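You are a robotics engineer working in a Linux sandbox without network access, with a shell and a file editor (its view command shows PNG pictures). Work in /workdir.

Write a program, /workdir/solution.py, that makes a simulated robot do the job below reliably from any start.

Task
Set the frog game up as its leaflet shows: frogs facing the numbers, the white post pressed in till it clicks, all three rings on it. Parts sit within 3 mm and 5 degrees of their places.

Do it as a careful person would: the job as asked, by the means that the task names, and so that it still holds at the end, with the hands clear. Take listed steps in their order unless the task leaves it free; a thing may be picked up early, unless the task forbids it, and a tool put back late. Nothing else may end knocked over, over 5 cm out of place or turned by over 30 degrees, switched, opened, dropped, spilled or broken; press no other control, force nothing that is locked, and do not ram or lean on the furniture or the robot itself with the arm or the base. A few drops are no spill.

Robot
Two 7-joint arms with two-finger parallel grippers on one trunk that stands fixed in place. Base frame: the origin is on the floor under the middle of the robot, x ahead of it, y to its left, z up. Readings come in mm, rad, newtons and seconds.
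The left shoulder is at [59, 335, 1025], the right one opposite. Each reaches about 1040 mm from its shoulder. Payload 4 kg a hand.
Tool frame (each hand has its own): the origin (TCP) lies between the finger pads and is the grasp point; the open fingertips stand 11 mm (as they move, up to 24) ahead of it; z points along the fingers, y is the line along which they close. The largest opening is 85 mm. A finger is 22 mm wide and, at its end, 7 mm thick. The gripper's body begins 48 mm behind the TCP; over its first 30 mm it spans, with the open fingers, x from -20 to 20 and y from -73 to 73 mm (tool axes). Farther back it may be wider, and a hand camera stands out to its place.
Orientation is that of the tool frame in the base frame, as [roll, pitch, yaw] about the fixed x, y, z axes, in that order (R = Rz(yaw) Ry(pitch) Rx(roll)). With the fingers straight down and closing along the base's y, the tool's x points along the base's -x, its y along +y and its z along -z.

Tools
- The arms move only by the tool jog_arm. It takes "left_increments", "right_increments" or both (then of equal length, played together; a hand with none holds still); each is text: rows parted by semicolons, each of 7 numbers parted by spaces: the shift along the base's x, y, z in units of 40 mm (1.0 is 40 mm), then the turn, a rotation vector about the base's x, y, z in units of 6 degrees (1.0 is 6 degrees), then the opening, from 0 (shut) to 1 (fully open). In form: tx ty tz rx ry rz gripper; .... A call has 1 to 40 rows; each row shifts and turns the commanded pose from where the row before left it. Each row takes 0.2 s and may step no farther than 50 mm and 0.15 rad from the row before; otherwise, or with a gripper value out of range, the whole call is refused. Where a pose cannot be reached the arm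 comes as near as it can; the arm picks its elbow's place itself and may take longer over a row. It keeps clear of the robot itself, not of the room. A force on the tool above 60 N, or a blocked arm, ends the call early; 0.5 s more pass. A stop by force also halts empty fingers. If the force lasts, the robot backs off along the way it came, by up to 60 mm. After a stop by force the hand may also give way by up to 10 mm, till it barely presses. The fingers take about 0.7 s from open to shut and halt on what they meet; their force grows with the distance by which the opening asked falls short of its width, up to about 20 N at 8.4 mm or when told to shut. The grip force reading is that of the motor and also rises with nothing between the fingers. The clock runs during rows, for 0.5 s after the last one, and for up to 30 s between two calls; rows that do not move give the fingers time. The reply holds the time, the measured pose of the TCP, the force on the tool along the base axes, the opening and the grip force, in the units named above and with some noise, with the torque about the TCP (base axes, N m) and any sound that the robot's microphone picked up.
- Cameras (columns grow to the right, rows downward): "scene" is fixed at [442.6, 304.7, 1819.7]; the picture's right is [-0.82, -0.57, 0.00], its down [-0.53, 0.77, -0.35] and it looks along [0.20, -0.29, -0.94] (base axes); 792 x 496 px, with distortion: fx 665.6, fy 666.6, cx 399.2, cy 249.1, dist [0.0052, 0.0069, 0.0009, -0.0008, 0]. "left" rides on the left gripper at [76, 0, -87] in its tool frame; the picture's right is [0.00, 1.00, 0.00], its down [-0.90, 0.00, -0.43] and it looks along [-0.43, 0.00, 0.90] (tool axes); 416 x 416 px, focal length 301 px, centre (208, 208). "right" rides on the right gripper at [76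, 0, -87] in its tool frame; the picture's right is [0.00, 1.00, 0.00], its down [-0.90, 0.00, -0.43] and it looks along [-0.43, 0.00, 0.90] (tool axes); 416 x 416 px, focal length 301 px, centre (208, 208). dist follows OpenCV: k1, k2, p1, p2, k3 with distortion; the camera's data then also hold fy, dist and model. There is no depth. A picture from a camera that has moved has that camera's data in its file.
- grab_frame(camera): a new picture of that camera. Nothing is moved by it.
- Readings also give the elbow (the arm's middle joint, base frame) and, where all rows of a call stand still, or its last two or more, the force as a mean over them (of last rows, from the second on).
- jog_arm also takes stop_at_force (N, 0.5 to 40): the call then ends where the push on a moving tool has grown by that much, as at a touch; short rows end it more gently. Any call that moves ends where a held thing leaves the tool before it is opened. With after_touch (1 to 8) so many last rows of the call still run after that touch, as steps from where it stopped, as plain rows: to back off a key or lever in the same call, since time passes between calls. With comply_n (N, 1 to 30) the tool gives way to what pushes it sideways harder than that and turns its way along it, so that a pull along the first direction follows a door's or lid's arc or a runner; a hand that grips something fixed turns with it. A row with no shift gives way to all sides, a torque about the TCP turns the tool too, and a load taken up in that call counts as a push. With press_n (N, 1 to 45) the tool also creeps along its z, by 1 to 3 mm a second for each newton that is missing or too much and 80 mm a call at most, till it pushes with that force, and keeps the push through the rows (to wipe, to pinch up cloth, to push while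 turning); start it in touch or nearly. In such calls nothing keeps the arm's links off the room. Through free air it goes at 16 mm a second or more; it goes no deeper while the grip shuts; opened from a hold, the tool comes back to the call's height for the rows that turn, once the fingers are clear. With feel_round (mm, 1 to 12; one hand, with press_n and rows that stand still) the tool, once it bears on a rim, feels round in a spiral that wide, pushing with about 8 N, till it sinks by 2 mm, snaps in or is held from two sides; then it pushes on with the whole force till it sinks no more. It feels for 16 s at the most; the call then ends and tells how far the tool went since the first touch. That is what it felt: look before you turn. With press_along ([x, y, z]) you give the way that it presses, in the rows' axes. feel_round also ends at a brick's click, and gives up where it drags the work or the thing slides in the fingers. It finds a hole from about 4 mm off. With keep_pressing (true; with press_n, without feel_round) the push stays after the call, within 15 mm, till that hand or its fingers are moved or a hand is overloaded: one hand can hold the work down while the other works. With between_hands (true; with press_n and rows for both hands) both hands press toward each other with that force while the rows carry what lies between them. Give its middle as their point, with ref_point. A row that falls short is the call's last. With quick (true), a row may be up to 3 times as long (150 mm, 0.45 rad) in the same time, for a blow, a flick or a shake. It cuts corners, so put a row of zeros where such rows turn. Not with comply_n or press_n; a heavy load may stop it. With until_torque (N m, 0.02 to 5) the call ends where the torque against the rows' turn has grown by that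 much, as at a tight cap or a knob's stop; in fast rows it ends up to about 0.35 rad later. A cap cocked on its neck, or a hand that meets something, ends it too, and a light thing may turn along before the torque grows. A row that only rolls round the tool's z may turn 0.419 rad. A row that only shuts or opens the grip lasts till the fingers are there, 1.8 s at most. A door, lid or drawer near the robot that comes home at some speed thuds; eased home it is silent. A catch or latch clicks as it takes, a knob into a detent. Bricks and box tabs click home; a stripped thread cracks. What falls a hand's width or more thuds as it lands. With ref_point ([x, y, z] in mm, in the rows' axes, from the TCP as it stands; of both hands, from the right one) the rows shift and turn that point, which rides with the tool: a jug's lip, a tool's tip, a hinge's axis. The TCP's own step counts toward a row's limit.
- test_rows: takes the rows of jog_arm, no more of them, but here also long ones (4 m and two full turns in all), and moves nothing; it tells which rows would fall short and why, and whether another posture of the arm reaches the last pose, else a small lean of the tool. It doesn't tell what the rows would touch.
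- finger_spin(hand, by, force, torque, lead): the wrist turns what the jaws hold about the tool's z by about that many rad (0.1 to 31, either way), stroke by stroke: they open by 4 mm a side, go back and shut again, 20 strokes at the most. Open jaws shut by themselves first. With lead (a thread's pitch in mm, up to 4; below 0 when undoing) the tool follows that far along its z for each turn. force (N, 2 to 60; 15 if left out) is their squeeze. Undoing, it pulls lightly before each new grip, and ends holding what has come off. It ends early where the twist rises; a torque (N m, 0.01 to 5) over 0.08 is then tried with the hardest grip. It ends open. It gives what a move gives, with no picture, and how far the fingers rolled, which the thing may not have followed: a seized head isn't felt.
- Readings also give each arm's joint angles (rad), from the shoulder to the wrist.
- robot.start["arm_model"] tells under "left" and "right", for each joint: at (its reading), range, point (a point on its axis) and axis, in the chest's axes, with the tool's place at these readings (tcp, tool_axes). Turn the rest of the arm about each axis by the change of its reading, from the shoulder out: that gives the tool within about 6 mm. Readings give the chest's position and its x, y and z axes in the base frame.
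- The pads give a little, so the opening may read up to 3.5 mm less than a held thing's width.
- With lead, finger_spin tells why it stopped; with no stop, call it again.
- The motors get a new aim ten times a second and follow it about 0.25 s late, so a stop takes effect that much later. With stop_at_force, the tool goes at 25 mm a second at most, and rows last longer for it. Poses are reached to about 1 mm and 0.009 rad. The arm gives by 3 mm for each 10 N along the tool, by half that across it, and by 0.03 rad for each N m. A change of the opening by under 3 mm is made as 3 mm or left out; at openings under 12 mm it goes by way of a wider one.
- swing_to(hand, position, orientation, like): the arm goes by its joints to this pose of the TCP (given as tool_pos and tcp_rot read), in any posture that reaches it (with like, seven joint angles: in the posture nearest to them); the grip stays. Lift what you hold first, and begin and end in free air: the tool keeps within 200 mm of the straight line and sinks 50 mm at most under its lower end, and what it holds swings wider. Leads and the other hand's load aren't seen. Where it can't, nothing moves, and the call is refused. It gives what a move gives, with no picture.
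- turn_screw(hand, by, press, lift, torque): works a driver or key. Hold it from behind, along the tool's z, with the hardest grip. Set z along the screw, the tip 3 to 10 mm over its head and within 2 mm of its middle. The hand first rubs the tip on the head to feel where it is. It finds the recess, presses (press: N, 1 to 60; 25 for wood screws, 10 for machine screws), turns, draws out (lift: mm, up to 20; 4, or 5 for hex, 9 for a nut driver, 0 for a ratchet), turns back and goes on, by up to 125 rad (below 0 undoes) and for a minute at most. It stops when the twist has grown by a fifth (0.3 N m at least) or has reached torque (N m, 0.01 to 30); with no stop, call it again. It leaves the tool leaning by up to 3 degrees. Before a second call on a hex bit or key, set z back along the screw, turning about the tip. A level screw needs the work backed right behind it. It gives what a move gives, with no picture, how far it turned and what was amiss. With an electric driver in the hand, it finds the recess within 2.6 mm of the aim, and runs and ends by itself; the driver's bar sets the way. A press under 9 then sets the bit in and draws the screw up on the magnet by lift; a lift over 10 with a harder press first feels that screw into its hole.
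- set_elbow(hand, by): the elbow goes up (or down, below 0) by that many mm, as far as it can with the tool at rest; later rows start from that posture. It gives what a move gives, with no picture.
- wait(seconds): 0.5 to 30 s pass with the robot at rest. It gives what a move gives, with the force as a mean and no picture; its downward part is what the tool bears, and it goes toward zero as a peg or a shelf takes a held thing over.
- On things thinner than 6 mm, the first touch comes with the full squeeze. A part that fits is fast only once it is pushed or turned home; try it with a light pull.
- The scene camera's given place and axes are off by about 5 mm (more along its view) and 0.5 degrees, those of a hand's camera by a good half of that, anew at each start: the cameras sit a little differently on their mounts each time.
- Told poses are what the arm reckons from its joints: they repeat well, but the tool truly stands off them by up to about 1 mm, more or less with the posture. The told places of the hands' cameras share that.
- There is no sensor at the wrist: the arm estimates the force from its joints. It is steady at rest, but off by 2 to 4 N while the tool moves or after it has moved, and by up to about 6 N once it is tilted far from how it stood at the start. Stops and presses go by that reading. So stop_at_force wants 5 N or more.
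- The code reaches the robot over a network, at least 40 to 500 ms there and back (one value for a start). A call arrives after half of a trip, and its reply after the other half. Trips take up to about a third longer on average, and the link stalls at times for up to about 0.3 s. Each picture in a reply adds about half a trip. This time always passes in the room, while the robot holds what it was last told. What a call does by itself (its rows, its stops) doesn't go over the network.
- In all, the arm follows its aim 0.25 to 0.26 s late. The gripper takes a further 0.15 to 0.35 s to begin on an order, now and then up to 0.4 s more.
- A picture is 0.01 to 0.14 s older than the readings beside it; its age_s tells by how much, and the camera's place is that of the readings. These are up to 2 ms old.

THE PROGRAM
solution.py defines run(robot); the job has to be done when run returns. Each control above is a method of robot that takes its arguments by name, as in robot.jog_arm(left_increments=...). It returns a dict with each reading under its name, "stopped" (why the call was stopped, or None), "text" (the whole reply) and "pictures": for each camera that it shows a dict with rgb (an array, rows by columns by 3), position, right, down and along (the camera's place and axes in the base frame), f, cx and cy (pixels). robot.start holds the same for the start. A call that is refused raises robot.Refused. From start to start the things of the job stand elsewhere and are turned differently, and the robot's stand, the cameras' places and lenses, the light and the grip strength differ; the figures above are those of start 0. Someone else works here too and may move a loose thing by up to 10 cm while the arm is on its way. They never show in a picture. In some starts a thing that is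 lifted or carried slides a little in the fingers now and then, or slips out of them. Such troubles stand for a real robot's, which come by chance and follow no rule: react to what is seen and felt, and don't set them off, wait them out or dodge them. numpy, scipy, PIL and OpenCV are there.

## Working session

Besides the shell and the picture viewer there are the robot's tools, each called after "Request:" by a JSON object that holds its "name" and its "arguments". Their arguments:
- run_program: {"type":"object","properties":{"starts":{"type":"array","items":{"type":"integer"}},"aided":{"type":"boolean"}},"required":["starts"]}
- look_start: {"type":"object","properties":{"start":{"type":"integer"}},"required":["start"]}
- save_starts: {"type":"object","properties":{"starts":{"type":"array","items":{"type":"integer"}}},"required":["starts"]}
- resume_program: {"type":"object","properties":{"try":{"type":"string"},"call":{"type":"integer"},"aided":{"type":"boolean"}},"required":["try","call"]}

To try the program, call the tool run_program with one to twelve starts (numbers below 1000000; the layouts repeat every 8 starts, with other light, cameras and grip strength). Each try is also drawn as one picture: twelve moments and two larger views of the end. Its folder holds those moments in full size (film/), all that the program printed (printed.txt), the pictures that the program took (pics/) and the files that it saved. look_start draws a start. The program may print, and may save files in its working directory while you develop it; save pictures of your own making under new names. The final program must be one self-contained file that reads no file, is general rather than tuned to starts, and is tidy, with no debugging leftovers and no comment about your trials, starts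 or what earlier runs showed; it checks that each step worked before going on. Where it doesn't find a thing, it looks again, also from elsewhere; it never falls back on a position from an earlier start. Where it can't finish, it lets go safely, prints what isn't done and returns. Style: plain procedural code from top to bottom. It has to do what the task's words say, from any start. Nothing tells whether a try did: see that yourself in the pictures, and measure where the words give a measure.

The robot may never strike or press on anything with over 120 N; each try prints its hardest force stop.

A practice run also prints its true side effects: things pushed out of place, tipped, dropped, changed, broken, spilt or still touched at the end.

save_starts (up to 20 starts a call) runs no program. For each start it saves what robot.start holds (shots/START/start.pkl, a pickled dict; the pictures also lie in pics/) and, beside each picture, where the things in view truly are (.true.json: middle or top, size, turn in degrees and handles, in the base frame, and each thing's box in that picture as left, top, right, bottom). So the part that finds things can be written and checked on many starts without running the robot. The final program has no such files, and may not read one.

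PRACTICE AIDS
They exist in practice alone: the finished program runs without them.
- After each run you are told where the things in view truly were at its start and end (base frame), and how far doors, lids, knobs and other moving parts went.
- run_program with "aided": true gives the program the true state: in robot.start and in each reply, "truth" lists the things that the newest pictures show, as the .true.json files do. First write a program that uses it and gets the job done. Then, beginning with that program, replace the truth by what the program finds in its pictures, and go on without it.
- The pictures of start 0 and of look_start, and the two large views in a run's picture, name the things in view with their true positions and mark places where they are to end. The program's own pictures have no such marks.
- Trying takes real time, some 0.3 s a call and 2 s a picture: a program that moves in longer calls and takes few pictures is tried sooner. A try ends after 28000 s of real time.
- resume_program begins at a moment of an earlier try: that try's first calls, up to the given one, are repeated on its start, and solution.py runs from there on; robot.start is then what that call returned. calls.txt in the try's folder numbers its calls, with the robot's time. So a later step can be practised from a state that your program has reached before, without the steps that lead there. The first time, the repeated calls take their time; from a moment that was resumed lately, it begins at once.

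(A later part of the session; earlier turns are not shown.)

```bash
cd /workdir; cat src/30_arms.py src/40_vision.py
```

```text
# ---------------------------------------------------------------- the arms and their room

SIDE = {"left": 1, "right": -1}
OTHER = {"left": "right", "right": "left"}
UPPER_ARM, FOREARM, WRIST_TO_TCP = 421, 314, 309.5
FULL_REACH = 728
WIDE_OPEN = 85
EASY_POSTURE = [-0.18, 0.21, 0, 1.8, 0, 0.79, 0.16]
FINGERS_DOWN = np.diag([-1.0, 1, -1, 1])
LENS = frame((76, 0, -87), pitch=-25.5) @ frame(yaw=90)
FAR_LIMIT = 878  # the work area ends here; the leaflets stand beyond it
MAP_CORNER, MAP_SIZE = np.array([300, -700]), np.array([700, 1400])


def tool_pose(job, hand):
    roll, pitch, yaw = np.degrees(job["now"][f"{hand}_tcp_rot"])
    return frame(job["now"][f"{hand}_tool_pos"], yaw, pitch, roll)


def finger_reach(opening):
    """How far the fingertips stand ahead of the TCP."""
    return np.sqrt(57.5 ** 2 - (opening / 2 - 5.7) ** 2) - 33


@lru_cache(None)
def hand_solids(opening):
    """The fingers, then the gripper's body, its cameras and the wrist, in the tool's frame."""
    tip, pad = finger_reach(opening), opening / 2
    solids = []
    for side in (1, -1):
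        link = [(pad + 7, tip - 8), (pad + 13, tip - 8), (pad + 31, tip - 51), (pad + 7, tip - 45)]
        solids += [block((-11, 11), (side * pad, side * (pad + 7.5)), (tip - 37.5, tip)),
                   plate(np.array(link) * (side, 1), (-11, 11))]
    for side in (1, -1):
        knuckle = [(pad + 1, tip - 40), (pad + 31, tip - 51), (73, -70), (60, -95), (8, -80)]
        solids.append(plate(np.array(knuckle) * (side, 1), (-20, 20)))
    return solids + [
        block((-20, 20), (-38, 38), (-80, -48)), turned([(39, -63), (39, -145)], circle(12)),
        block((68, 96), (-14, 14), (-112, -84)), block((-58, -35), (-14, 14), (-118, -85)),
        block((0, 83), (-48, 48), (-166, -142)), turned([(47, -142), (47, -355)], circle(12))]


@lru_cache(None)
def hand_skin(opening):
    solids = hand_solids(opening)
    return np.vstack([skin(solids[:4], 2.5), skin(solids[4:], 9)])


@lru_cache(None)
def part_skin(kind):
    return skin(KINDS[kind]["solids"], 5)


def posture(job, hand, poses):
    """Estimates the arm for tool poses: reach, bend and roll of the wrist, elbow, wrist."""
    shoulder = job["shoulder"][hand]
    across, along = poses[..., :3, 1], poses[..., :3, 2]
    wrist = poses[..., :3, 3] - WRIST_TO_TCP * along
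    reach = norm(wrist - shoulder, axis=-1)
    span = np.clip(reach, 150, UPPER_ARM + FOREARM - 1)[..., None]
    ahead = unit(wrist - shoulder)
    outward = np.array([0, 0.08 * SIDE[hand], 1])
    outward = unit(outward - ahead * dot(ahead, outward)[..., None])
    foot = (UPPER_ARM ** 2 - FOREARM ** 2 + span ** 2) / (2 * span)
    elbow = shoulder + ahead * foot + outward * np.sqrt(np.maximum(UPPER_ARM ** 2 - foot ** 2, 0))
    forearm, hinge = unit(wrist - elbow), np.cross(ahead, outward)
    hinge = hinge - (dot(hinge, along) / (1 + dot(forearm, along)))[..., None] * (forearm + along)
    roll = np.degrees(np.arctan2(dot(np.cross(hinge, across), along), dot(hinge, across)))
    return reach, angle_between(forearm, along), SIDE[hand] * roll, elbow, wrist


def strain(job, hand, poses):
    """How awkward tool poses are for an arm; infinite where it can't take them."""
    reach, bend, roll, elbow, wrist = posture(job, hand, poses)
    level = unit((wrist - elbow) * (1, 1, 0))
    dip = np.degrees(np.arctan2(dot(poses[..., :3, 2], level), -poses[..., 2, 2]))
    dip = angle_between(wrist - elbow, -UP) - dip
    cost = (3 * ramp(reach, 680, FULL_REACH) ** 2 + 4 * ramp(reach, 460, 350)
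            + 2 * ramp(dip, 30, -30) + ramp(bend, 95, 112) + 2 * (roll / 140) ** 4)
    return np.where((reach < FULL_REACH) & (reach > 350) & (bend < 112) & (abs(roll) < 145),
                    cost, np.inf)


def arm_gap(job, hand, pose):
    """The gap between this arm at a tool pose and the other arm as it stands."""
    centres, radii = [], []
    for arm, tool in ((hand, pose), (OTHER[hand], tool_pose(job, OTHER[hand]))):
        _, _, _, elbow, wrist = posture(job, arm, tool)
        balls = [(0, 0, 0), (0, 0, -70), (15, 0, -150), (0, 0, -230), (82, 0, -98)]
        centres.append(np.vstack([apply(tool, balls), np.linspace(wrist, elbow, 5)]))
        half = max(job["opening"][arm], job["now"][f"{arm}_gripper_width"]) / 2
        radii.append(np.array([half + 20, 75, 80, 55, 25, 60, 60, 60, 65, 70]))
    return (norm(centres[0][:, None] - centres[1], axis=-1) - radii[0][:, None] - radii[1]).min()


def relief(job, solids):
    """The heights of the table and the solids on it, one cell a mm."""
    heights = np.full(MAP_SIZE, job["table"], np.float32)
    for corners, planes in solids:
        low = np.clip(np.floor(corners.min(0)[:2] - MAP_CORNER), 0, MAP_SIZE).astype(int)
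        high = np.clip(np.ceil(corners.max(0)[:2] - MAP_CORNER) + 1, 0, MAP_SIZE).astype(int)
        cells = np.dstack(np.mgrid[low[0]:high[0], low[1]:high[1]]) + MAP_CORNER
        rise = np.where(abs(planes[:, 2]) < 1e-4, 1e-4, planes[:, 2])
        levels = -(cells @ planes[:, :2].T + planes[:, 3]) / rise
        top, bottom = levels[..., rise > 0].min(-1), levels[..., rise < 0].max(-1)
        patch = heights[low[0]:high[0], low[1]:high[1]]
        np.maximum(patch, np.where(top >= bottom, top, 0), out=patch)
    return heights


def widened(heights, margin):
    return cv2.dilate(heights, cv2.getStructuringElement(cv2.MORPH_ELLIPSE, (2 * margin + 1,) * 2))


def cells_of(points):
    return tuple(np.clip(np.round(points[:, :2] - MAP_CORNER).astype(int), 0, MAP_SIZE - 1).T)


def headroom(heights, pose, points):
    """How far the points, carried by the pose, stay above the relief."""
    points = apply(pose, points)
    return (points[:, 2] - heights[cells_of(points)]).min()


def overhang(job, pose, points):
    """How far the points reach in among the leaflets; the game's own, on the left, leans back."""
    x, y, z = apply(pose, points).T
    return max((x - 0.5 * (z - job["table"]) * ramp(y, 10, 40)).max() - FAR_LIMIT, 0)


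def clear(job, heights, pose, points, gap):
    return headroom(heights, pose, points) > gap and overhang(job, pose, points) == 0


def held_names(job):
    return [name for name, _ in job["held"].values()]


def standing(job):
    return [name for name in job["poses"] if name not in held_names(job)]


def note(job, reply):
    job["now"] = reply
    job["clicked"] |= "post" in {*job["seated"], *held_names(job)} and "snap" in reply["text"]
    for hand, (name, in_hand) in job["held"].items():
        put_at(job, name, tool_pose(job, hand) @ in_hand)
        if reply[f"{hand}_gripper_width"] < job["way"]["width"] - 5:
            del job["held"][hand]
            forget(job, name)
            raise RuntimeError(f"the {name} slipped out of the fingers")
    return reply["stopped"]


def follow(job, hand, poses, **options):
    """Takes the tool through the poses, a row each. Returns why it stopped early, if it did."""
    poses = np.array([tool_pose(job, hand), *poses])
    turns = Rotation.from_matrix(poses[1:, :3, :3] @ poses[:-1, :3, :3].transpose(0, 2, 1))
    rows = np.c_[np.diff(poses[:, :3, 3], axis=0) / 40, turns.as_rotvec(degrees=True) / 6,
                 np.full(len(turns), job["opening"][hand] / WIDE_OPEN)]
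    for first in range(0, len(rows), 40):
        text = "; ".join(" ".join(f"{v:.5f}" for v in row) for row in rows[first:first + 40])
        stopped = note(job, job["robot"].jog_arm(**{f"{hand}_increments": text}, **options))
        if stopped:
            return stopped
    return None


def stay(job, hand, rows, **options):
    return follow(job, hand, [tool_pose(job, hand)] * rows, **options)


def set_opening(job, hand, opening):
    job["opening"][hand] = min(opening, WIDE_OPEN)
    stay(job, hand, 5)
    return job["now"][f"{hand}_gripper_width"]


def backed(pose, distance):
    """A tool pose, drawn back along the pads' faces as steeply upward as they allow."""
    return shifted(pose, distance * unit(UP - pose[2, 1] * pose[:3, 1]))


def line(start, goal, step):
    change = difference(start, goal)
    count = int(max(norm(change[:3]) / step, norm(change[3:]) / min(step / 2, 5))) + 1
    return [nudged(start, change * (i + 1) / count) for i in range(count)]


def slide(job, hand, goal, step, **options):
    """Moves the tool straight to the goal."""
    return follow(job, hand, line(tool_pose(job, hand), goal, step) + [goal], **options)


def lean_and_spin(hand, pose, roll):
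    """Splits a tool's orientation into a lean off the vertical and a spin that suits the roll."""
    lean = unit(np.cross(-UP, pose[:3, 2])) * angle_between(-UP, pose[:3, 2])
    upright = Rotation.from_rotvec(-lean, degrees=True).as_matrix() @ (pose @ FINGERS_DOWN)[:3, :3]
    about = SIDE[hand] * (180 - roll)
    spin = np.degrees(np.arctan2(upright[1, 0], upright[0, 0]))
    return np.r_[lean[:2], about + (spin - about + 180) % 360 - 180]


def drawn_in(job, hand, pose, points):
    """The pose, moved level toward the robot as far as the reach and the far limit demand."""
    pose = shifted(pose, (-overhang(job, pose, points), 0, 0))
    arm = posture(job, hand, pose)[4] - job["shoulder"][hand]
    excess = norm(arm[:2]) - np.sqrt(max(FULL_REACH ** 2 - arm[2] ** 2, 0))
    return shifted(pose, -max(excess, 0) * unit(arm * (1, 1, 0)))


def route(job, hand, goal):
    """Poses that lead up, over whatever is in the way, and down to the goal."""
    start = tool_pose(job, hand)
    roll = np.degrees(job["now"][f"{hand}_joint angles"])[[4, 6]].sum()
    first = np.r_[start[:3, 3], lean_and_spin(hand, start, roll)]
    last = np.r_[goal[:3, 3], lean_and_spin(hand, goal, posture(job, hand, goal)[2])]
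    count = 2 * int(max(norm((last - first)[:3]) / 24, norm((last - first)[3:]) / 5)) + 3
    across = np.array([nudged(frame(v[:3]), np.r_[0, 0, 0, v[3:5], 0]) @ frame(yaw=v[5])
                       for v in np.linspace(first, last, count)]) @ FINGERS_DOWN

    points = hand_skin(int(job["now"][f"{hand}_gripper_width"]))
    name, in_hand = job["held"].get(hand, (None, None))
    if name:
        points = np.vstack([points, apply(in_hand, part_skin(kind_of(name)))])
    heights = widened(relief(job, solids_of(job, set(job["poses"]) - {name})), 11)
    for _ in range(3):
        lacking = np.array([18 - headroom(heights, pose, points) for pose in across])
        needed = maximum_filter1d(np.where(lacking > 0, across[:, 2, 3] + lacking, 0), 5)
        levels = np.maximum(across[:, 2, 3], needed)
        across[:, 2, 3] = np.minimum(np.maximum.accumulate(levels),
                                     np.maximum.accumulate(levels[::-1])[::-1])
        across = np.array([drawn_in(job, hand, pose, points) for pose in across])

    up = line(start, raised(start, across[0, 2, 3] - start[2, 3]), 12)
    down = line(goal, raised(goal, across[-1, 2, 3] - goal[2, 3]), 12)[::-1]
    path = [start]
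    for pose in [*up, *across[::2], down[0], *down]:
        path += line(path[-1], drawn_in(job, hand, pose, points), 35)
    return path[1:] + [goal, goal]


def travel(job, hand, goal, leeway=(3, 1.5)):
    """Takes a hand through free air to the goal, with the other arm out of its way."""
    for attempt in range(3):
        if attempt == 2 or (hand not in job["held"] and (attempt or wound_up(job, hand))):
            withdraw(job, hand)
        path = route(job, hand, goal)
        if OTHER[hand] not in job["held"] and min(arm_gap(job, hand, pose) for pose in path) < 60:
            withdraw(job, OTHER[hand])
        stopped = follow(job, hand, path)
        if close(tool_pose(job, hand), goal, *leeway):
            return
        if stopped:
            break
    raise RuntimeError(f"the {hand} hand did not get through ({stopped})")


def wound_up(job, hand):
    _, _, swivel, _, twist, _, _ = np.degrees(job["now"][f"{hand}_joint angles"])
    return abs(swivel) > 55 or abs(twist) > 80


def withdraw(job, hand):
    """Takes a hand back to its own side, and its arm to an easy posture."""
    goal = frame((520, 400 * SIDE[hand], job["table"] + 270), 180, 20) @ FINGERS_DOWN
    if not close(tool_pose(job, hand), goal, 20, 10):
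        follow(job, hand, route(job, hand, goal))
    unease = abs(np.subtract(job["now"][f"{hand}_joint angles"], EASY_POSTURE)).max()
    if unease > 0.6 and (hand not in job["held"] or wound_up(job, hand)):
        try:
            note(job, job["robot"].swing_to(
                hand=hand, position=goal[:3, 3].tolist(), like=EASY_POSTURE,
                orientation=Rotation.from_matrix(goal[:3, :3]).as_euler("xyz").tolist()))
        except job["robot"].Refused:
            note(job, job["robot"].set_elbow(hand=hand, by=150))


# ---------------------------------------------------------------- seeing

WOOD = np.array([190, 148, 106])
LENS_LEEWAY = (3, 3, 3, 0.3, 0.3, 0.3)
VIEW_LEEWAY = (0.4, 0.4, 0.4, 0.06, 0.06, 0.06)
ON_TABLE = (4, 4, 0.3, 0.05, 0.05, 4)
ASKEW = (3, 3, 3, 3, 3, 3)
FALLEN = (6, 6, 4, 15, 15, 15)


def take_view(job, hand):
    picture = job["robot"].grab_frame(camera=hand)["pictures"][hand]
    rgb, focus = picture["rgb"].astype(np.float32), picture["f"]
    centre = np.array([picture["cx"], picture["cy"]]) - 0.5
    if "dist" in picture:
        optics = np.array([[focus, 0, centre[0]], [0, picture["fy"], centre[1]], [0, 0, 1]])
        ideal = np.array([[focus, 0, centre[0]], [0, focus, centre[1]], [0, 0, 1]])
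        rgb = cv2.undistort(rgb, optics, np.array(picture["dist"]), None, ideal)
    if hand not in job["gains"]:
        job["gains"][hand] = wood_gains(rgb)
    rgb = rgb * job["gains"][hand]
    told = frame(picture["position"])
    axes = np.c_[picture["right"], picture["down"], picture["along"]]
    told[:3, :3] = Rotation.from_matrix(axes).as_matrix()
    hands = []
    for arm in SIDE:
        solids = hand_solids(int(job["now"][f"{arm}_gripper_width"]))
        hands += placed(tool_pose(job, arm), solids[:6] if arm == hand else solids)
    return dict(hand=hand, told=told, camera=told @ job["lenses"][hand], focus=focus,
                centre=centre, hands=hands, rgb=cv2.GaussianBlur(rgb, (0, 0), 0.6),
                light=cv2.GaussianBlur((rgb / 255) ** 2.2, (0, 0), 0.6))


def wood_gains(rgb):
    """Channel gains that give the table top its standard colour."""
    pixels = rgb.reshape(-1, 3) + 1
    green, blue = pixels[:, 1] / pixels[:, 0], pixels[:, 2] / pixels[:, 0]
    wooden = (abs(green - 0.78) < 0.15) & (abs(blue - 0.56) < 0.22) & (pixels[:, 0] > 60)
    return (WOOD / np.median(pixels[wooden], axis=0)).astype(np.float32)


def likeness(rgb, colour):
    """How green, red, blue, white or brass each pixel is, from 0 to 1."""
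    red, green, blue = np.moveaxis(rgb + 6, -1, 0)
    if colour == "green":
        return ramp(green / red, 1.0, 1.25) * ramp(green / blue, 1.0, 1.1) * ramp(green, 35, 55)
    if colour == "red":
        return ramp((red - green - 1.5 * np.maximum(green - blue, 0)) / (red + 30), 0.1, 0.22)
    if colour == "blue":
        return ramp((blue - red) / (blue + 30), 0.04, 0.18) * ramp(blue / green, 1.0, 1.15)
    if colour == "white":
        return ramp(blue / red, 0.72, 0.88) * ramp(green / red, 1.2, 1.08) * ramp(green, 70, 110)
    deep = ramp(blue / np.maximum(red, green), 0.42, 0.3) * ramp(green / red, 0.52, 0.62)
    gleaming = ramp(green - blue - 1.2 * abs(red - green), 16, 32)
    return np.maximum(deep, gleaming) * ramp(green / red, 1.6, 1.3)


def colour_map(view, colour):
    if colour not in view:
        view[colour] = likeness(view["rgb"], colour).astype(np.float32)
    return view[colour]


def edge_map(view, blur):
    """For each pixel, the cosine and sine of twice an edge's direction, fading where it is weak."""
    if ("edges", blur) not in view:
        down, right = np.gradient(np.log(view["rgb"] + 30), axis=(0, 1))
        sums = np.dstack([dot(right, right), dot(down, down), dot(right, down)])
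        xx, yy, xy = cv2.split(cv2.GaussianBlur(sums.astype(np.float32), (0, 0), blur))
        view["edges", blur] = np.dstack([xx - yy, 2 * xy]) / (xx + yy + 0.004 / blur)[..., None]
    return view["edges", blur]


def edge_strength(view, blur, pixels, normals):
    """Near 1 where the picture has an edge across the normal."""
    doubled = np.stack([normals[..., 0] ** 2 - normals[..., 1] ** 2, 2 * normals.prod(-1)], -1)
    return dot(sample(edge_map(view, blur), pixels), doubled)


def sample(image, pixels):
    pixels = pixels.astype(np.float32)
    return cv2.remap(image, pixels[..., 0], pixels[..., 1], cv2.INTER_LINEAR,
                     borderMode=cv2.BORDER_REPLICATE)


def project(view, points):
    local = (points - view["camera"][:3, 3]) @ view["camera"][:3, :3]
    return local[..., :2] / np.maximum(local[..., 2:], 5) * view["focus"] + view["centre"]


def unproject(view, pixels, height):
    """Where the rays through the pixels meet a level plane."""
    rays = np.c_[(pixels - view["centre"]) / view["focus"], np.ones(len(pixels))]
    rays, eye = rays @ view["camera"][:3, :3].T, view["camera"][:3, 3]
    return eye + rays * ((height - eye[2]) / rays[:, 2:])


def in_picture(view, pixels, border):
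    return np.all((pixels > border) & (pixels < np.array(view["rgb"].shape[1::-1]) - border), -1)


def hidden(eye, points, solids, margin=1.5):
    """Which points lie in or behind the solids, as seen from the eye."""
    covered = np.zeros(len(points), bool)
    for _, planes in solids:
        rate = (points - eye) @ planes[:, :3].T + 1e-9
        when = (margin - planes[:, :3] @ eye - planes[:, 3]) / rate
        covered |= (np.where(rate < 0, when, 0).max(1, initial=0)
                    < np.where(rate > 0, when, 1).min(1, initial=1))
    return covered


def blockers(job, view, name, pose):
    """The solids that may hide a thing near the pose in this view."""
    solids = view["hands"] + solids_of(job, [other for other in job["poses"] if other != name])
    if name == "box":
        return solids + placed(pose, facts(name)["solids"][1:])
    middle, radius = size_of(name)
    eye = view["camera"][:3, 3]
    sight = apply(pose, middle) - eye
    near = []
    for corners, planes in solids:
        centre = corners.mean(0)
        nearest = eye + sight * np.clip((centre - eye) @ sight / (sight @ sight), 0, 1)
        if norm(centre - nearest) < radius + 25 + norm(corners - centre, axis=1).max():
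            near.append((corners, planes))
    return near


def silhouette(view, solids):
    """Points along the outline of the solids taken together, and the picture's outward normals."""
    cover = np.zeros(2 * np.array(view["rgb"].shape[:2]), np.uint8)
    points, normals = [], []
    for corners, _ in solids:
        flat = project(view, corners)
        tails = cv2.convexHull(flat.astype(np.float32), returnPoints=False).ravel()
        heads = np.roll(tails, -1)
        cv2.fillConvexPoly(cover, np.round(flat[tails] * 32).astype(np.int32), 1, shift=4)
        edges = flat[heads] - flat[tails]
        lengths = norm(edges, axis=1) + 1e-9
        ends = np.cumsum(lengths)
        marks = np.arange(1, ends[-1], 2)
        edge = np.searchsorted(ends, marks)
        share = ((ends[edge] - marks) / lengths[edge])[:, None]
        points.append(corners[tails[edge]] * share + corners[heads[edge]] * (1 - share))
        normals.append(unit(edges[edge, ::-1] * (1, -1)))
    points, normals = np.vstack(points), np.vstack(normals)
    outer = np.ones(len(points), bool)
    for distance in (1, 2.5):
        cells = np.round(2 * (project(view, points) + distance * normals)).astype(int)
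        cells = np.clip(cells, 0, np.array(cover.shape[::-1]) - 1)
        outer &= cover[cells[:, 1], cells[:, 0]] == 0
    return points[outer], normals[outer]


def creases(view, corners, planes):
    """Points along the edges between two faces that are both in sight, and their normals."""
    facing = planes[unit(view["camera"][:3, 3] - corners.mean(0)) @ planes[:, :3].T > 0.08]
    touching = (abs(facing[:, :3] @ corners.T + facing[:, 3:]) < 0.05).astype(int)
    points, normals = [np.zeros((0, 3))], [np.zeros((0, 2))]
    for pair in np.argwhere(np.triu(touching.T @ touching, 1) > 1):
        edge = np.diff(project(view, corners[pair]), axis=0)[0]
        points.append(np.linspace(*corners[pair], int(norm(edge) / 2) + 2)[1:-1])
        normals.append(np.tile(unit(edge[::-1] * (1, -1)), (len(points[-1]), 1)))
    return np.vstack(points), np.vstack(normals)


def outline(view, name, pose, in_front):
    """The visible edges of a thing at a pose: points, their pixels and outward normals."""
    if name == "box":
        points = apply(pose, RIMS[0])
        along = np.cross(UP, RIMS[1]) @ pose[:3, :3].T
        normals = unit((project(view, points + 0.2 * along) - project(view, points))[:, ::-1] * (-1, 1))
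    else:
        solids = placed(pose, facts(name)["solids"])
        points, normals = silhouette(view, solids)
        if facts(name).get("faceted"):
            inner = creases(view, *placed(pose, [hull_of(name)])[0])
            points, normals = map(np.vstack, zip((points, normals), inner))
    pixels = project(view, points)
    seen = in_picture(view, pixels, 5) & ~hidden(view["camera"][:3, 3], points, in_front)
    return points[seen], pixels[seen], normals[seen]


def find_edges(view, name, pixels, normals, reach):
    """How far along its normal the picture's edge lies from each pixel, and if one is there."""
    steps = np.arange(-reach - 3, reach + 3.01, 0.25)
    spots = pixels[:, None] + steps[:, None] * normals[:, None]
    rgb, light = sample(view["rgb"], spots), sample(view["light"], spots)
    colour = sample(colour_map(view, facts(name)["colour"]), spots)
    offsets = steps[12:-12]
    slope = norm(rgb[:, 10:-14] - rgb[:, 14:-10], axis=-1)
    if name == "box":
        gate = colour[:, 6:-18] * np.maximum(rgb[:, 6:-18, 1] > rgb[:, 18:-6, 1], 1 - colour[:, 18:-6])
    else:
        gate = 0.3 + colour[:, 4:-20] * (1 - colour[:, 22:-2])
    gate *= edge_strength(view, 1, spots[:, 12:-12], normals[:, None]) > 0.3
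    peak = (slope >= np.roll(slope, 1, 1)) & (slope >= np.roll(slope, -1, 1))
    peak[:, [0, -1]] = False
    merit = np.sqrt(slope) * gate * peak * np.exp(-(offsets / reach) ** 2)

    # Blur mixes light, not pixel values, so the edge's middle is sought in linear light.
    around = np.clip(merit.argmax(1)[:, None] + np.arange(-6, 7), 0, len(offsets) - 1)
    weight = np.take_along_axis(norm(light[:, 10:-14] - light[:, 14:-10], axis=-1), around, 1)
    weight = np.maximum(weight - 0.6 * weight.max(1, keepdims=True), 0) + 1e-12
    return dot(offsets[around], weight) / weight.sum(1), merit.max(1) > 0.8


def pull(points, gradients):
    """How residuals change with a shift and a turn of the frame that the points are given in."""
    return np.c_[gradients, np.radians(np.cross(points, gradients))]


def pivot_of(job, name):
    """The frame in which a thing is free to move: the tool that holds it, or else a level one."""
    for hand, (held, _) in job["held"].items():
        if held == name:
            return tool_pose(job, hand)
    return frame(job["poses"][name][:3, 3])


def fit(job, views, leeway, reaches=(6, 4, 3, 2, 2)):
    """Adjusts poses till the outlines lie on the pictures' edges.

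    `leeway` names the things (or hands, for their lenses) that may move and tells by about how
    much. Each camera may stand a little off too, but not the one that rides with a held part.
    """
    keys = list(leeway) + list(range(len(views)))
    slack = [np.multiply(VIEW_LEEWAY, 0.01 if view["hand"] in job["held"] else 1) for view in views]
    firmness = 1 / np.concatenate(list(leeway.values()) + slack) ** 2
    names = [key for key in leeway if key not in SIDE]
    pivots = {name: pivot_of(job, name) for name in names}
    firsts = {name: inv(pivots[name]) @ job["poses"][name] for name in names}
    lenses = dict(job["lenses"])
    in_front = {(i, name): blockers(job, view, name, job["poses"][name])
                for i, view in enumerate(views) for name in names}
    change = np.zeros((len(keys), 6))
    for reach in reaches:
        rows, misses, weights = [np.zeros((0, change.size))], [[]], [[]]
        for (index, name), solids in in_front.items():
            view = views[index]
            points, pixels, normals = outline(view, name, job["poses"][name], solids)
            if len(points) < 5:
                continue
            offsets, found = find_edges(view, name, pixels, normals, reach)
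            local = apply(inv(view["camera"]), points)
            gradient = np.c_[normals, -dot(normals, local[:, :2]) / local[:, 2]]
            gradient *= view["focus"] / local[:, 2:]
            turn = view["camera"][:3, :3].T @ pivots[name][:3, :3]
            row = np.zeros((len(points), len(keys), 6))
            row[:, keys.index(name)] = pull(apply(inv(pivots[name]), points), gradient @ turn)
            for key in {index, view["hand"]} & set(keys):
                row[:, keys.index(key)] = -pull(local, gradient)
            rows.append(row[found].reshape(-1, change.size))
            misses.append(offsets[found])
            weights.append(np.full(found.sum(), 4.0 if name == "box" else 1.0))
        rows, misses, weights = np.vstack(rows), np.concatenate(misses), np.concatenate(weights)
        step = np.zeros(change.size)
        for width in (1, 0.5, 0.25, 0.25):
            trusted = rows.T * (weights / (1 + ((misses - rows @ step) / (width * reach)) ** 2))
            step = np.linalg.solve(trusted @ rows + np.diag(firmness),
                                   trusted @ misses - firmness * change.ravel())
        change += step.reshape(-1, 6)
        for key, own in zip(keys, change):
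            if key in names:
                put_at(job, key, nudged(pivots[key], own) @ firsts[key])
            elif key in SIDE:
                job["lenses"][key] = nudged(lenses[key], own)
            else:
                view = views[key]
                view["camera"] = nudged(view["told"] @ job["lenses"][view["hand"]], own)


def agreement(view, name, pose, in_front, shifts, step):
    """For each shift of a pose, the sum over its outline of how well edges and colour fit."""
    points, _, normals = outline(view, name, pose, in_front)
    if len(points) < 5:
        return np.zeros(len(shifts)), 0
    few = slice(None, None, len(points) // 80 + 1)
    spots, normals = project(view, points[few] + shifts[:, None]), normals[few]
    distance = norm(points.mean(0) - view["camera"][:3, 3])
    blur = int(np.clip(round(0.5 * step * view["focus"] / distance), 1, 3))
    colour, across = colour_map(view, facts(name)["colour"]), normals * (blur + 1)
    contrast = sample(colour, spots - across) - sample(colour, spots + across)
    fits = 0.7 * edge_strength(view, blur, spots, normals) + 0.3 * contrast
    return fits.mean(1) * len(points), len(points)


def scan(job, views, name, around, span, step, turns, plane=None):
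    """The best pose on a grid about a pose, and its score from 0 to 1.

    The grid and the turns lie in the x-y plane of the frame `plane`, or else are level.
    """
    plane = frame(around[:3, 3]) if plane is None else plane
    offsets = np.arange(-round(span / step), round(span / step) + 1) * step
    shifts = np.array(list(product(offsets, offsets, [0]))) @ plane[:3, :3].T
    in_front = [blockers(job, view, name, around) for view in views]
    best = (-1, around)
    for turn in turns:
        pose = plane @ frame(yaw=turn) @ inv(plane) @ around
        sums, counts = zip(*(agreement(view, name, pose, solids, shifts, step)
                             for view, solids in zip(views, in_front)))
        scores = sum(sums) / max(sum(counts), 30)
        if scores.max() > best[0]:
            best = (scores.max(), shifted(pose, shifts[scores.argmax()]))
    return best


def best_of(finds):
    return max(finds, key=lambda find: find[0])


def score(job, views, name):
    return scan(job, views, name, job["poses"][name], 0, 1, [0])[0]


def share_seen(job, view, name, pose):
    """How much of a thing at a pose the view shows, from 0 to 1."""
    points = apply(pose, part_skin(kind_of(name)))
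    points = points[points[:, 2] >= np.median(points[:, 2]) - 1]
    points = points[::len(points) // 60 + 1]
    covered = hidden(view["camera"][:3, 3], points, blockers(job, view, name, pose), 0)
    return np.mean(in_picture(view, project(view, points), 5) & ~covered)


def showing(job, views, name, pose):
    """The views that show a good share of a thing at a pose, the best first."""
    shares = [share_seen(job, view, name, pose) for view in views]
    return [views[i] for i in np.argsort(shares, kind="stable")[::-1] if shares[i] > 0.35]
```

```bash
cd /workdir; cat src/50_find.py src/60_plan.py
```

```text
# ---------------------------------------------------------------- finding things

WORK_AREA = ((470, -560), (FAR_LIMIT - 8, 490))
FROM_AFAR = 0.8  # the share of a near picture's score that a far one has to reach
ROUGHLY = (30, 8)  # how near a hand has to come to the place that it is to look from
SWEEPS = [(0, 25), (45, 40), (-30, 12)]


def ground(job, name, spot):
    """How high over the table the box or the holder is at a spot, if one of them is there."""
    for under in {"box", "holder"} & set(job["poses"]) - {name}:
        corners = facts(under)["solids"][0][0]
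        if np.all(abs(apply(inv(job["poses"][under]), spot)[:2]) < corners.max(0)[:2]):
            return np.ptp(corners[:, 2])
    return 0


def upright(job, name, pose):
    """The pose, set level on what lies under it, or into the holder."""
    height = ground(job, name, pose[:3, 3])
    if "sunk" in facts(name) and (height == HOLDER_HEIGHT or "holder" not in job["poses"]):
        height = HOLDER_HEIGHT - facts(name)["sunk"]
    return frame((*pose[:2, 3], job["table"] + height + facts(name)["rest"]), heading(pose))


def laid(job, name, pose):
    """The pose, raised or lowered till the part touches what lies under it."""
    corners = apply(pose, corners_of(name))
    return raised(pose, job["table"] + ground(job, name, corners.mean(0)) - corners[:, 2].min())


@lru_cache(None)
def stances(distance):
    """Tool poses from which the camera has the origin a little above its picture's middle."""
    angles = product(range(0, 360, 15), range(5, 80, 10), range(0, 360, 20))
    return np.array([frame(yaw=azimuth, pitch=tilt) @ frame((0, 0, distance), spin, roll=172)
                     for azimuth, tilt, spin in angles]) @ inv(LENS)


def viewpoint(job, hand, points, toward, distance, seen_through=()):
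    """A free pose from which the camera sees the points from about the given direction."""
    middle = points.mean(0)
    poses = shifted(np.vstack([stances(distance), stances(distance + 80)]), middle)
    eyes = (poses @ LENS)[:, :3, 3]
    costs = 2 * strain(job, hand, poses) + (angle_between(eyes - middle, toward) / 15) ** 2
    costs += (norm(eyes - middle, axis=1) - distance) / 15
    costs += angle_between(poses[:, :3, 0], tool_pose(job, hand)[:3, 0]) / 90
    heights = widened(relief(job, solids_of(job, job["poses"])), 10)
    in_front = solids_of(job, [name for name in job["poses"] if name not in seen_through])
    busy = OTHER[hand] in job["held"]
    if busy:
        width = int(job["now"][f"{OTHER[hand]}_gripper_width"])
        in_front += placed(tool_pose(job, OTHER[hand]), hand_solids(width))
    best = (np.inf, None)
    for i in np.argsort(costs):
        if costs[i] >= best[0]:
            break
        if clear(job, heights, poses[i], hand_skin(WIDE_OPEN), 15) and (
                not busy or arm_gap(job, hand, poses[i]) > 40):
            cost = costs[i] + 10 * hidden(eyes[i], points, in_front, 0).mean()
            best = min(best, (cost, i))
    if best[1] is None:
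        raise RuntimeError(f"the {hand} hand has no place to look from")
    return poses[best[1]]


def look(job, hand, points, toward, distance):
    job["opening"][hand] = WIDE_OPEN
    travel(job, hand, viewpoint(job, hand, np.array(points), toward, distance), ROUGHLY)
    return take_view(job, hand)


def sweep(job, azimuth, tilt):
    """Pictures of the whole work area."""
    return [look(job, hand, [(670, y * SIDE[hand], job["table"])],
                 bearing(180 - azimuth * SIDE[hand], tilt), 400)
            for hand, y in product(SIDE, (370, 220, 60)) if hand not in job["held"]]


def patches(job, view, kind):
    """Areas and poses for a kind of part at patches of its colour that nothing known explains."""
    mask = (colour_map(view, KINDS[kind]["colour"]) > 0.5).astype(np.uint8)
    for corners, _ in view["hands"] + solids_of(job, set(job["poses"]) - {"holder", "box"}):
        if apply(inv(view["camera"]), corners)[:, 2].min() > 5:
            hull = cv2.convexHull(np.round(project(view, corners)).astype(np.int32))
            cv2.polylines(cv2.fillConvexPoly(mask, hull, 0), [hull], True, 0, 5)
    _, _, sizes, middles = cv2.connectedComponentsWithStats(cv2.morphologyEx(
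        mask, cv2.MORPH_CLOSE, np.ones((5, 5))))
    middle, radius = size_of(kind)
    found = []
    for size, pixel in zip(sizes[1:], middles[1:]):
        for ground in job["table"] + np.array([BOX_HEIGHT, 0]):
            level = ground + KINDS[kind]["rest"]
            spot = unproject(view, pixel[None], level + max(middle[2], 0))[0]
            pose, scale = upright(job, kind, frame(spot)), norm(spot - view["camera"][:3, 3]) / view["focus"]
            if abs(pose[2, 3] - level) < BOX_HEIGHT / 2:
                if size[2:4].max() * scale > 0.7 * radius and size[4] * scale ** 2 > 60 and in_work_area(spot):
                    found.append((size[4] * scale ** 2, pose))
                break
    return found


def in_work_area(spot):
    return np.all((spot[:2] > WORK_AREA[0]) & (spot[:2] < WORK_AREA[1]))


def missing(job, kind):
    return [name for name in names_of(kind) if name not in job["poses"]]


def lost_parts(job):
    return [name for kind in dict(STEPS) for name in missing(job, kind)]


def seeds(job, views, kind):
    """Poses from which to seek a kind of part, no two of them close together."""
    found = [patch for view in views for patch in patches(job, view, kind)]
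    kept = []
    if kind == "post" and "holder" in job["poses"]:
        kept.append(upright(job, kind, job["poses"]["holder"] @ frame(POST_IN_HOLDER)))
    for _, pose in sorted(found, key=lambda patch: -patch[0]):
        if not any(close(pose, old, 8 + size_of(kind)[1] / 3, 360) for old in kept):
            kept.append(pose)
    return kept


def search(job, views, name, around):
    """Seeks a thing that stands near a pose, turned any way. Returns its score and pose."""
    views = showing(job, views, name, around)[:4]
    if not views:
        return 0, around
    radius, twins = size_of(name)[1], facts(name)["twins"]
    step = np.clip(radius / 12, 2, 4)
    turn = np.degrees(2 * step / radius)
    sectors = np.array_split(np.arange(0, 360 / len(twins), turn), max(4 // len(twins), 1))
    fine = np.arange(-2, 3) * turn / 3 if twins != ALL_ROUND else [0]
    for span in (min(8 + radius / 2, 50), 16):
        rough = [scan(job, views[:2], name, around, span, step, turns)[1] for turns in sectors]
        value, pose = best_of(scan(job, views, name, pose, 1.5 * step, step / 2, fine)
                              for pose in rough)
        if vacant(job, name, pose):
            return value, pose
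    return 0, around


def seek(job, views, kinds):
    """Notes the missing things of these kinds that the views show standing, the clearest first."""
    while True:
        finds = [(*search(job, views, missing(job, kind)[0], seed), kind)
                 for kind in kinds if missing(job, kind) for seed in seeds(job, views, kind)]
        count = len(job["poses"])
        for value, pose, kind in sorted(finds, key=lambda find: -find[0]):
            if (value > FROM_AFAR * facts(kind)["match"] and missing(job, kind)
                    and vacant(job, kind, pose) and has_bore(job, views, kind, pose)):
                name = missing(job, kind)[0]
                put_at(job, name, pose)
                fit(job, showing(job, views, name, pose), {name: ON_TABLE})
        if len(job["poses"]) == count:
            return


def has_bore(job, views, name, pose):
    """Whether a ring shows a brass face about a darker hole, unlike other round things."""
    if kind_of(name) != "ring":
        return True
    for view in showing(job, views, name, pose):
        eye = apply(inv(pose), view["camera"][:3, 3])
        rounds = [np.c_[radius * circle(24), np.full(24, 9 * (eye[2] > 0))] for radius in (4.5, 10.7)]
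        hole, face = sample(view["rgb"], project(view, apply(pose, rounds)))
        fitting = (face.sum(1) > 1.15 * hole.sum(1)) & (face[:, 0] > 0.95 * face[:, 1])
        if abs(unit(eye)[2]) > 0.5 and fitting.mean() > 0.6:
            return True
    return False


def vacant(job, name, pose):
    """Whether a part could be at the pose beside the known things."""
    heights = relief(job, solids_of(job, set(standing(job)) - {"holder", name}))
    points = apply(pose, part_skin(kind_of(name)))
    return np.mean(heights[cells_of(points)] > points[:, 2].min() + 2) < 0.25


def face_print(job, views):
    """Turns the red board's pose so that -x is the printed side, which also places the holder."""
    votes = 0
    for view, side in product(views, (1, -1)):
        pose = job["poses"]["red board"]
        points = apply(pose, list(product([-4 * side], range(-60, 61, 10), range(45, 90, 10))))
        eye, pixels = view["camera"][:3, 3], project(view, points)
        seen = in_picture(view, pixels, 5) & ~hidden(eye, points, blockers(job, view, "red board", pose))
        if seen.any() and angle_between(eye - points.mean(0), -side * pose[:3, 0]) < 75:
            votes += side * np.sum(sample(colour_map(view, "brass"), pixels[None, seen]) - 0.15)
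    if votes < 0:
        put_at(job, "red board", job["poses"]["red board"] @ frame(yaw=180))
    job["poses"].setdefault("holder", job["poses"]["red board"] @ frame(HOLDER_FROM_BOARD))


def find_standing(job, views):
    """Seeks the parts as they stand ready, the big and plain ones first."""
    seek(job, views, ["red board"])
    if not missing(job, "red board"):
        face_print(job, views)
    for kinds in (["blue board", "spinner"], ["post"], ["big frog", "small frog", "bridge", "ring"]):
        seek(job, views, kinds)


def calibrate(job, views):
    """Measures the table's height and how the cameras sit on the hands, from views of the box."""
    middle = [apply(job["poses"]["box"], (-10, 0, 0))]
    for hand, (azimuth, tilt, distance) in product(SIDE, [(0, 45, 280), (80, 45, 260), (0, 5, 230)]):
        views.append(look(job, hand, middle, bearing(180 - azimuth * SIDE[hand], tilt), distance))
    leeway = dict(box=(5, 5, 10, 0.02, 0.02, 3), left=LENS_LEEWAY, right=LENS_LEEWAY)
    fit(job, views, leeway, (10, 8, 6, 4, 3, 2, 2))
    job["table"] = job["poses"]["box"][2, 3] - BOX_HEIGHT
    job["poses"] = {"box": job["poses"]["box"]}
    job["calibrated"] = True


def fallen_poses(job, views, name, spot):
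    """The likeliest poses of a part that lies about the spot, any side up."""
    middle, radius = size_of(name)
    step, finds = np.clip(radius / 12, 2.5, 5), []
    rolls = range(0, 360, 30) if facts(name)["twins"] != ALL_ROUND else (0, 180)
    for pitch, roll in [*product(range(-60, 61, 30), rolls), (90, 0), (-90, 0)]:
        pose = laid(job, name, frame(spot, 0, pitch, roll) @ frame(-middle))
        finds.append(scan(job, views, name, pose, 4 * step, step, range(0, 360, 15), frame(spot)))
    return [pose for _, pose in sorted(finds, key=lambda find: -find[0])[:12]]


def refined(job, views, name, pose, leeway, reaches=(4, 3, 3, 2, 2)):
    """The score and pose of a part after fitting it from a rough pose."""
    trial = dict(job, poses={**job["poses"], name: pose})
    views = [dict(view) for view in views]
    fit(trial, views, {name: leeway}, reaches)
    return score(trial, views, name), trial["poses"][name]


def identify(job, views, name, spot):
    """Notes how near views show a missing part about a spot: seated, standing or fallen over."""
    least, twins = facts(name)["match"], facts(name)["twins"]
    for kind, seat in open_steps(job):
        goal = job["poses"]["box"] @ seat
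        if kind == kind_of(name) and norm(goal[:2, 3] - spot[:2]) < 40:
            job["seated"][name] = seat
            put_at(job, name, goal)
            if sits(job, views, name, least):
                return
            del job["seated"][name], job["poses"][name]
    standing_pose = search(job, views, name, upright(job, name, frame(spot)))[1]
    value, pose = refined(job, views, name, standing_pose, ON_TABLE)
    finds = [refined(job, views, name, rough, FALLEN, (10, 8, 6, 5, 4, 3, 2, 2))
             for rough in fallen_poses(job, views, name, spot)]
    value, pose = best_of([(value + 0.05, pose)] + finds)
    if tilt_of(pose) > 1 and close(pose, laid(job, name, pose), 6, 1):
        pose = laid(job, name, pose)
    if twins == ALL_ROUND:
        pose = pose @ frame(yaw=np.degrees(np.arctan2(pose[2, 1], pose[2, 0])))
    if value > least and vacant(job, name, pose) and has_bore(job, views, name, pose):
        put_at(job, name, pose)
        if name == "red board":
            face_print(job, views)


def examine(job, name, around, reach):
    """Looks from close by and from three sides for a missing part within reach of a pose."""
    middle, radius = size_of(name)
    spot, distance = apply(laid(job, name, around), middle), 140 + 2.2 * radius
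    hand = "left" if spot[1] > 0 else "right"
    views = [look(job, hand, [spot], bearing(180, 10), distance)]
    near = [apply(pose, middle) for pose in seeds(job, views, kind_of(name))]
    near = [(norm((point - spot)[:2]), point) for point in near]
    _, spot = min(near + [(reach, spot)], key=lambda option: option[0])
    views += [look(job, hand, [spot], bearing(azimuth, 42), distance) for azimuth in (120, 240)]
    identify(job, views, name, spot)


def recover(job, views, name):
    """Examines where a missing part was last seen, then the nearest patches of its colour."""
    places = [(pose, 40) for pose in seeds(job, views, kind_of(name))]
    if name in job["last seen"]:
        last = job["last seen"][name]
        places = [(last, 150)] + sorted(places, key=lambda place: norm((place[0] - last)[:2, 3]))
    for pose, reach in places[:4]:
        if name not in job["poses"]:
            examine(job, name, pose, reach)


def still_there(job, views, name, share=1.0):
    """Measures a loose thing anew. Tells whether the views show it at about its known place."""
    value, pose = scan(job, views, name, job["poses"][name], 6, 1, (-4, -2, 0, 2, 4))
    if value < 0.9 * share * facts(name)["match"]:
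        return False
    put_at(job, name, pose)
    fit(job, views, {name: ON_TABLE}, (4, 3, 2, 2))
    return True


def sits(job, views, name, least):
    """Whether the views show a part in its seat with that score, and no better beside it."""
    seat = job["poses"][name]
    in_seat, _ = best_of(scan(job, views, name, raised(seat, height), 1.5, 0.75, [0])
                         for height in (-1, 0, 1))
    _, pose = best_of(scan(job, views, name, raised(seat, height), 9, 1.5, (-6, 0, 6))
                      for height in (0, 5, 10))
    value, pose = refined(job, views, name, pose, ASKEW)
    if close(seat, pose, 3, 360):
        return max(value, in_seat) > least
    return in_seat > max(least, value - 0.1)


def review(job, views):
    """Measures the known things anew, and forgets those that are gone from their places."""
    for name in sorted(set(standing(job)) - {"holder"}, key=lambda name: name != "box"):
        seen = name in job["poses"] and showing(job, views, name, job["poses"][name])
        if seen and name in job["seated"]:
            if not covered(job, name) and not sits(job, seen, name, 0.5 * facts(name)["match"]):
                forget(job, name)
        elif seen and not still_there(job, seen, name, FROM_AFAR):
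            forget(job, name)


def covered(job, name):
    """Whether a ring lies on top of a seated part."""
    return any(close(raised(job["seated"][name], 9), seat, 1, 360) for seat in job["seated"].values())


def survey(job):
    """Looks the table over, and again from elsewhere while something is missing."""
    for hand in job["held"]:
        withdraw(job, hand)
    for azimuth, tilt in SWEEPS:
        views = sweep(job, azimuth, tilt)
        review(job, views)
        seek(job, views, ["box"])
        if missing(job, "box"):
            continue
        if job["held"]:
            return
        if not job["calibrated"]:
            find_standing(job, views)
            calibrate(job, views)
            find_standing(job, views)
        for name in lost_parts(job):
            recover(job, views, name)
        if not lost_parts(job):
            return
    if missing(job, "box"):
        raise RuntimeError("the box is not to be seen")


# ---------------------------------------------------------------- planning

REGRIP_COST = 4
PLAYS = (7, 11, 16)  # how much wider than a part the fingers may open
ON_ITS_SIDE = [frame(roll=90), frame(roll=-90)]


@lru_cache(None)
def grips_for(kind):
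    """Tool poses in a standing part's frame at which the fingers hold it; costs; widths."""
    part = KINDS[kind]
    grips, costs = [], []
    for side, lean, (spot, room) in product(part["sides"], range(-20, 66, 5), part["holds"]):
        sine, cosine = abs(np.sin(np.radians(lean))), np.cos(np.radians(lean))
        inside_edge = min(11, 0.45 * (room - 1.5) / (sine + 1e-6))
        inside_tip = min(14, (room - 1.5 - inside_edge * sine) / cosine)
        offset = (np.sign(lean) * (11 - inside_edge), 0, inside_tip - finger_reach(part["width"]))
        grips.append(frame(spot, side, lean) @ FINGERS_DOWN @ frame(offset))
        costs.append(((lean - 25) / 25) ** 2 + (spot[0] / 15) ** 2 + (spot[1] / 40) ** 2
                     + 3 * ("frog" in kind and side == 0))
    return np.array(grips), np.array(costs), np.full(len(costs), part["width"])


@lru_cache(None)
def grips_all_round(kind):
    """The like for a part that may lie any way: a group of tool poses for each direction."""
    part, points, (middle, radius) = KINDS[kind], skin(KINDS[kind]["solids"], 2), size_of(kind)
    tips = radius * np.array(list(product(np.linspace(-1, 1, 17), [0], np.linspace(-1, 1, 33))))
    pinches = {(part["sides"][0], part["width"]), part.get("across")} - {None}
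    groups = []
    for (side, width), flip, lean in product(pinches, (0, 180), range(0, 360, 5)):
        tool = frame(middle * UP, side + flip, lean) @ FINGERS_DOWN
        local, rough = apply(inv(tool), points), apply(inv(tool), part_skin(kind))
        outer = local[abs(local[:, 1]) > width / 2 - 0.8]
        outer = outer[::len(outer) // 500 + 1]
        aside, behind = abs(outer[:, 0] - tips[:, :1]), tips[:, 2:] - outer[:, 2]
        in_the_way = (abs(outer[:, 1]) > width / 2 + 0.8) & (behind > -1) & (aside < 12)
        at_palm = (abs(rough[:, 0] - tips[:, :1]) < 24) & (tips[:, 2:] - rough[:, 2] > 55)
        gripped = (aside < 9.5) & (behind > 1.5) & (behind < 36)
        area = gripped.sum(1) * ~in_the_way.any(1) * ~at_palm.any(1)
        lever = norm((gripped @ outer)[:, ::2], axis=1) / np.maximum(area, 1)
        share = area / max(gripped.sum(1).max(), 1)
        grips = shifted([tool] * len(tips), (tips - finger_reach(width) * UP) @ tool[:3, :3].T)
        groups.append((grips, np.where(share > 0.12, 2 * (1 - share) + lever / 20, np.inf), width))
    return groups


@lru_cache(None)
def grips_between(kind, *levels):
    """The best grip from each direction that keeps the hand over some level planes."""
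    found = []
    for grips, costs, width in grips_all_round(kind):
        points = np.vstack([hand_skin(int(width)), hand_skin(int(width) + PLAYS[1])])
        for level in np.array(levels):
            rises = level @ grips
            lowest = rises[:, 3] + (points @ rises[0, :3]).min()
            costs = np.where(lowest > 1.5, costs + 3 * abs(1 + rises[0, 2]) ** 1.5, np.inf)
        found.append((grips[costs.argmin()], costs.min(), width))
    grips, costs, widths = map(np.array, zip(*found))
    return grips[costs < np.inf], costs[costs < np.inf], widths[costs < np.inf]


def ground_plane(job, name, pose):
    """The plane that a part at a pose rests on or sticks in, in the part's own frame."""
    lowest = apply(pose, corners_of(name))[:, 2].min()
    height = max(lowest, job["table"] + ground(job, name, pose[:3, 3]))
    return tuple(np.round(pose[2] - (0, 0, 0, height), 3))


def stands(pose):
    return tilt_of(pose) < 8


def grip_options(job, name, start, goal):
    """Cost, hand, grip, width and end pose of all ways that are in reach, the cheapest first."""
    if stands(start) and stands(goal):
        grips, costs, widths = grips_for(kind_of(name))
    else:
        grips, costs, widths = grips_between(
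            kind_of(name), ground_plane(job, name, start), ground_plane(job, name, goal))
    picks = start @ grips
    options = []
    for hand in SIDE:
        taking = costs + strain(job, hand, raised(picks, 20))
        taking += ramp(-SIDE[hand] * picks[:, 1, 3], 0, 200)
        if np.all(taking == np.inf):
            continue
        for twin in facts(name)["twins"] if stands(goal) else [0]:
            end = goal @ frame(yaw=twin)
            total = taking + strain(job, hand, raised(end @ grips, 25))
            total += angle_between(picks[:, :3, 0], (end @ grips)[:, :3, 0]) / 120
            options += [(total[i], hand, grips[i], int(widths[i]), end)
                        for i in np.flatnonzero(total < np.inf)]
    return sorted(options, key=lambda option: option[0])


def least_cost(job, name, start, goal):
    """A quick estimate for choose_grip that leaves obstacles out."""
    options = grip_options(job, name, start, goal)
    return options[0][0] if options else np.inf


def way_free(job, heights, pose, opening):
    return all(clear(job, heights, backed(pose, distance), hand_skin(opening), 0.5)
               for distance in ((0,) if abs(pose[2, 1]) < 0.1 else (0, 15, 30, 55)))


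def choose_grip(job, name, start, goal):
    """The best way to bring a part from the start to the goal with the hand clear at both ends."""
    best = dict(cost=np.inf)
    options = grip_options(job, name, start, goal)
    if not options:
        return best
    around = relief(job, solids_of(job, set(standing(job)) - {name}))
    own = [placed(pose, facts(name)["solids"]) if stands(pose) else [] for pose in (start, goal)]
    before, after = (widened(np.maximum(around, relief(job, solids)), 2) for solids in own)
    roomy = widened(around, 7)
    for cost, hand, grip, width, end in options:
        if cost >= best["cost"]:
            break
        pick, put = start @ grip, end @ grip
        openings = [width + play for play in PLAYS]
        to_take = [gap for gap in openings if way_free(job, before, pick, gap)]
        to_leave = [gap for gap in openings if way_free(job, after, put, gap)]
        if not to_take or not to_leave:
            continue
        cost += (openings[-1] - to_take[-1]) / 5
        for pose in (pick, put):
            cost += 1.5 * ramp(headroom(roomy, pose, hand_skin(openings[0])), 0, -8)
        if cost < best["cost"]:
            best = dict(name=name, hand=hand, grip=grip, end=end, cost=cost,
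                        width=width, to_take=to_take[-1], to_leave=to_leave[0])
    return best


def true_cost(job, name, start, goal):
    return choose_grip(job, name, start, goal)["cost"]


def loose(job, kind):
    return [name for name in names_of(kind) if name in job["poses"] and name not in job["seated"]]


def effort(job, box, cost_of):
    """What the steps would cost with the box at this pose."""
    job = dict(job, poses=dict(job["poses"]), seated=dict(job["seated"]))
    total = 0
    for kind, seat in STEPS:
        put_at(job, "box", box)
        if kind in ("post", "ring") or not loose(job, kind):
            continue
        cost, name = min((cost_of(job, name, job["poses"][name], box @ seat), name)
                         for name in loose(job, kind))
        if cost > 2 + REGRIP_COST:
            cost = min(cost, cost_of(job, name, box @ seat, box @ seat) + 2 + REGRIP_COST)
        total += min(cost, 50)
        job["seated"][name] = seat
    return total


def best_box_place(job):
    """Where to slide the box, not far from its place, so that the seats come in reach."""
    box = job["poses"]["box"]
    others = set(job["poses"]) - {"box"}
    heights = widened(relief(job, solids_of(job, others)), 12)
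    rim = RIMS[0] * (1.0, 1.0, 0) + (0, 0, 3 - BOX_HEIGHT)
    places = [box]
    for back, aside, turn in product((0, 22, 33, 44), range(-30, 31, 15), range(-27, 28, 6)):
        place = shifted(box, (-back, aside, 0)) @ frame(yaw=turn)
        if np.hypot(back, aside) < 47 and all(
                clear(job, heights, pose, rim, 0) for pose in line(box, place, 12)[1:]):
            places.append(place)

    def total(place, cost_of):
        change = abs(difference(box, place))
        moving = change.any() * 1.5 + norm(change[:2]) / 60 + change[5] / 30
        return effort(job, place, cost_of) + moving

    places.sort(key=lambda place: total(place, least_cost))
    return min([box] + places[:10], key=lambda place: total(place, true_cost))


def free_places(job, name, rest):
    """Poses on the table at which a part, tilted like the pose `rest`, has room around it."""
    heights = widened(relief(job, solids_of(job, set(job["poses"]) - {name})), 20)
    points, twins = part_skin(kind_of(name)), facts(name)["twins"] if stands(rest) else [0]
    rest = shifted(rest, -apply(rest, size_of(name)[0]))
    height = job["table"] - apply(rest, corners_of(name))[:, 2].min()
    grid = product(range(530, 800, 40), range(-360, 361, 45), range(0, 360 // len(twins), 30))
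    places = [frame((x, y, height), yaw) @ rest for x, y, yaw in grid]
    return [place for place in places if clear(job, heights, place, points, -1)
            and apply(place, points)[:, 0].min() > WORK_AREA[0][0] + 30]


def righting_rests(name):
    """The tilts at which a part that is let go comes to stand."""
    tilt = facts(name).get("rights")
    leaning = product((tilt, -tilt), ("pitch", "roll")) if tilt else []
    return [np.eye(4)] + [frame(**{axis: angle}) for angle, axis in leaning]


def stopover(job, name, rests, goal=None):
    """The best way to set a part down for a new grip: for the goal, or else to stand it up."""
    start = job["poses"][name]

    def total(place, cost_of):
        cost = cost_of(job, name, start, place)
        if cost == np.inf:
            return cost
        if goal is not None:
            return cost + REGRIP_COST + cost_of(job, name, upright(job, name, place), goal)
        ends = [laid(job, name, frame(place[:3, 3], yaw) @ rest)
                for yaw in range(0, 360, 90) for rest in righting_rests(name)]
        return cost + min(10 + tilt_of(place) / 10, *(cost_of(job, name, place, end) for end in ends))

    places = [place for rest in rests for place in sorted(
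        free_places(job, name, rest), key=lambda place: total(place, least_cost))[:20]]
    return cheapest(dict(choose_grip(job, name, start, place), cost=total(place, true_cost),
                         seats=False) for place in places)


def cheapest(ways):
    return min(ways, key=lambda way: way["cost"], default=dict(cost=np.inf))


def next_way(job, kind, seat):
    """How to take a part for a seat: straight there, or first to a place on the table."""
    poses, goal = {name: job["poses"][name] for name in loose(job, kind)}, job["poses"]["box"] @ seat
    if not poses:
        raise RuntimeError(f"no loose {kind} is to be seen")
    best = cheapest(dict(choose_grip(job, name, pose, goal), seats=True)
                    for name, pose in poses.items())
    if best["cost"] > 3 + REGRIP_COST:
        best = cheapest([best] + [
            stopover(job, name, [np.eye(4)] if stands(pose) else righting_rests(name), goal)
            for name, pose in poses.items()])
    if best["cost"] == np.inf:
        best = cheapest(stopover(job, name, [pose, *ON_ITS_SIDE])
                        for name, pose in poses.items() if not stands(pose))
    if best["cost"] == np.inf:
        raise RuntimeError(f"no grip brings a {kind} to its seat")
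    return best
```

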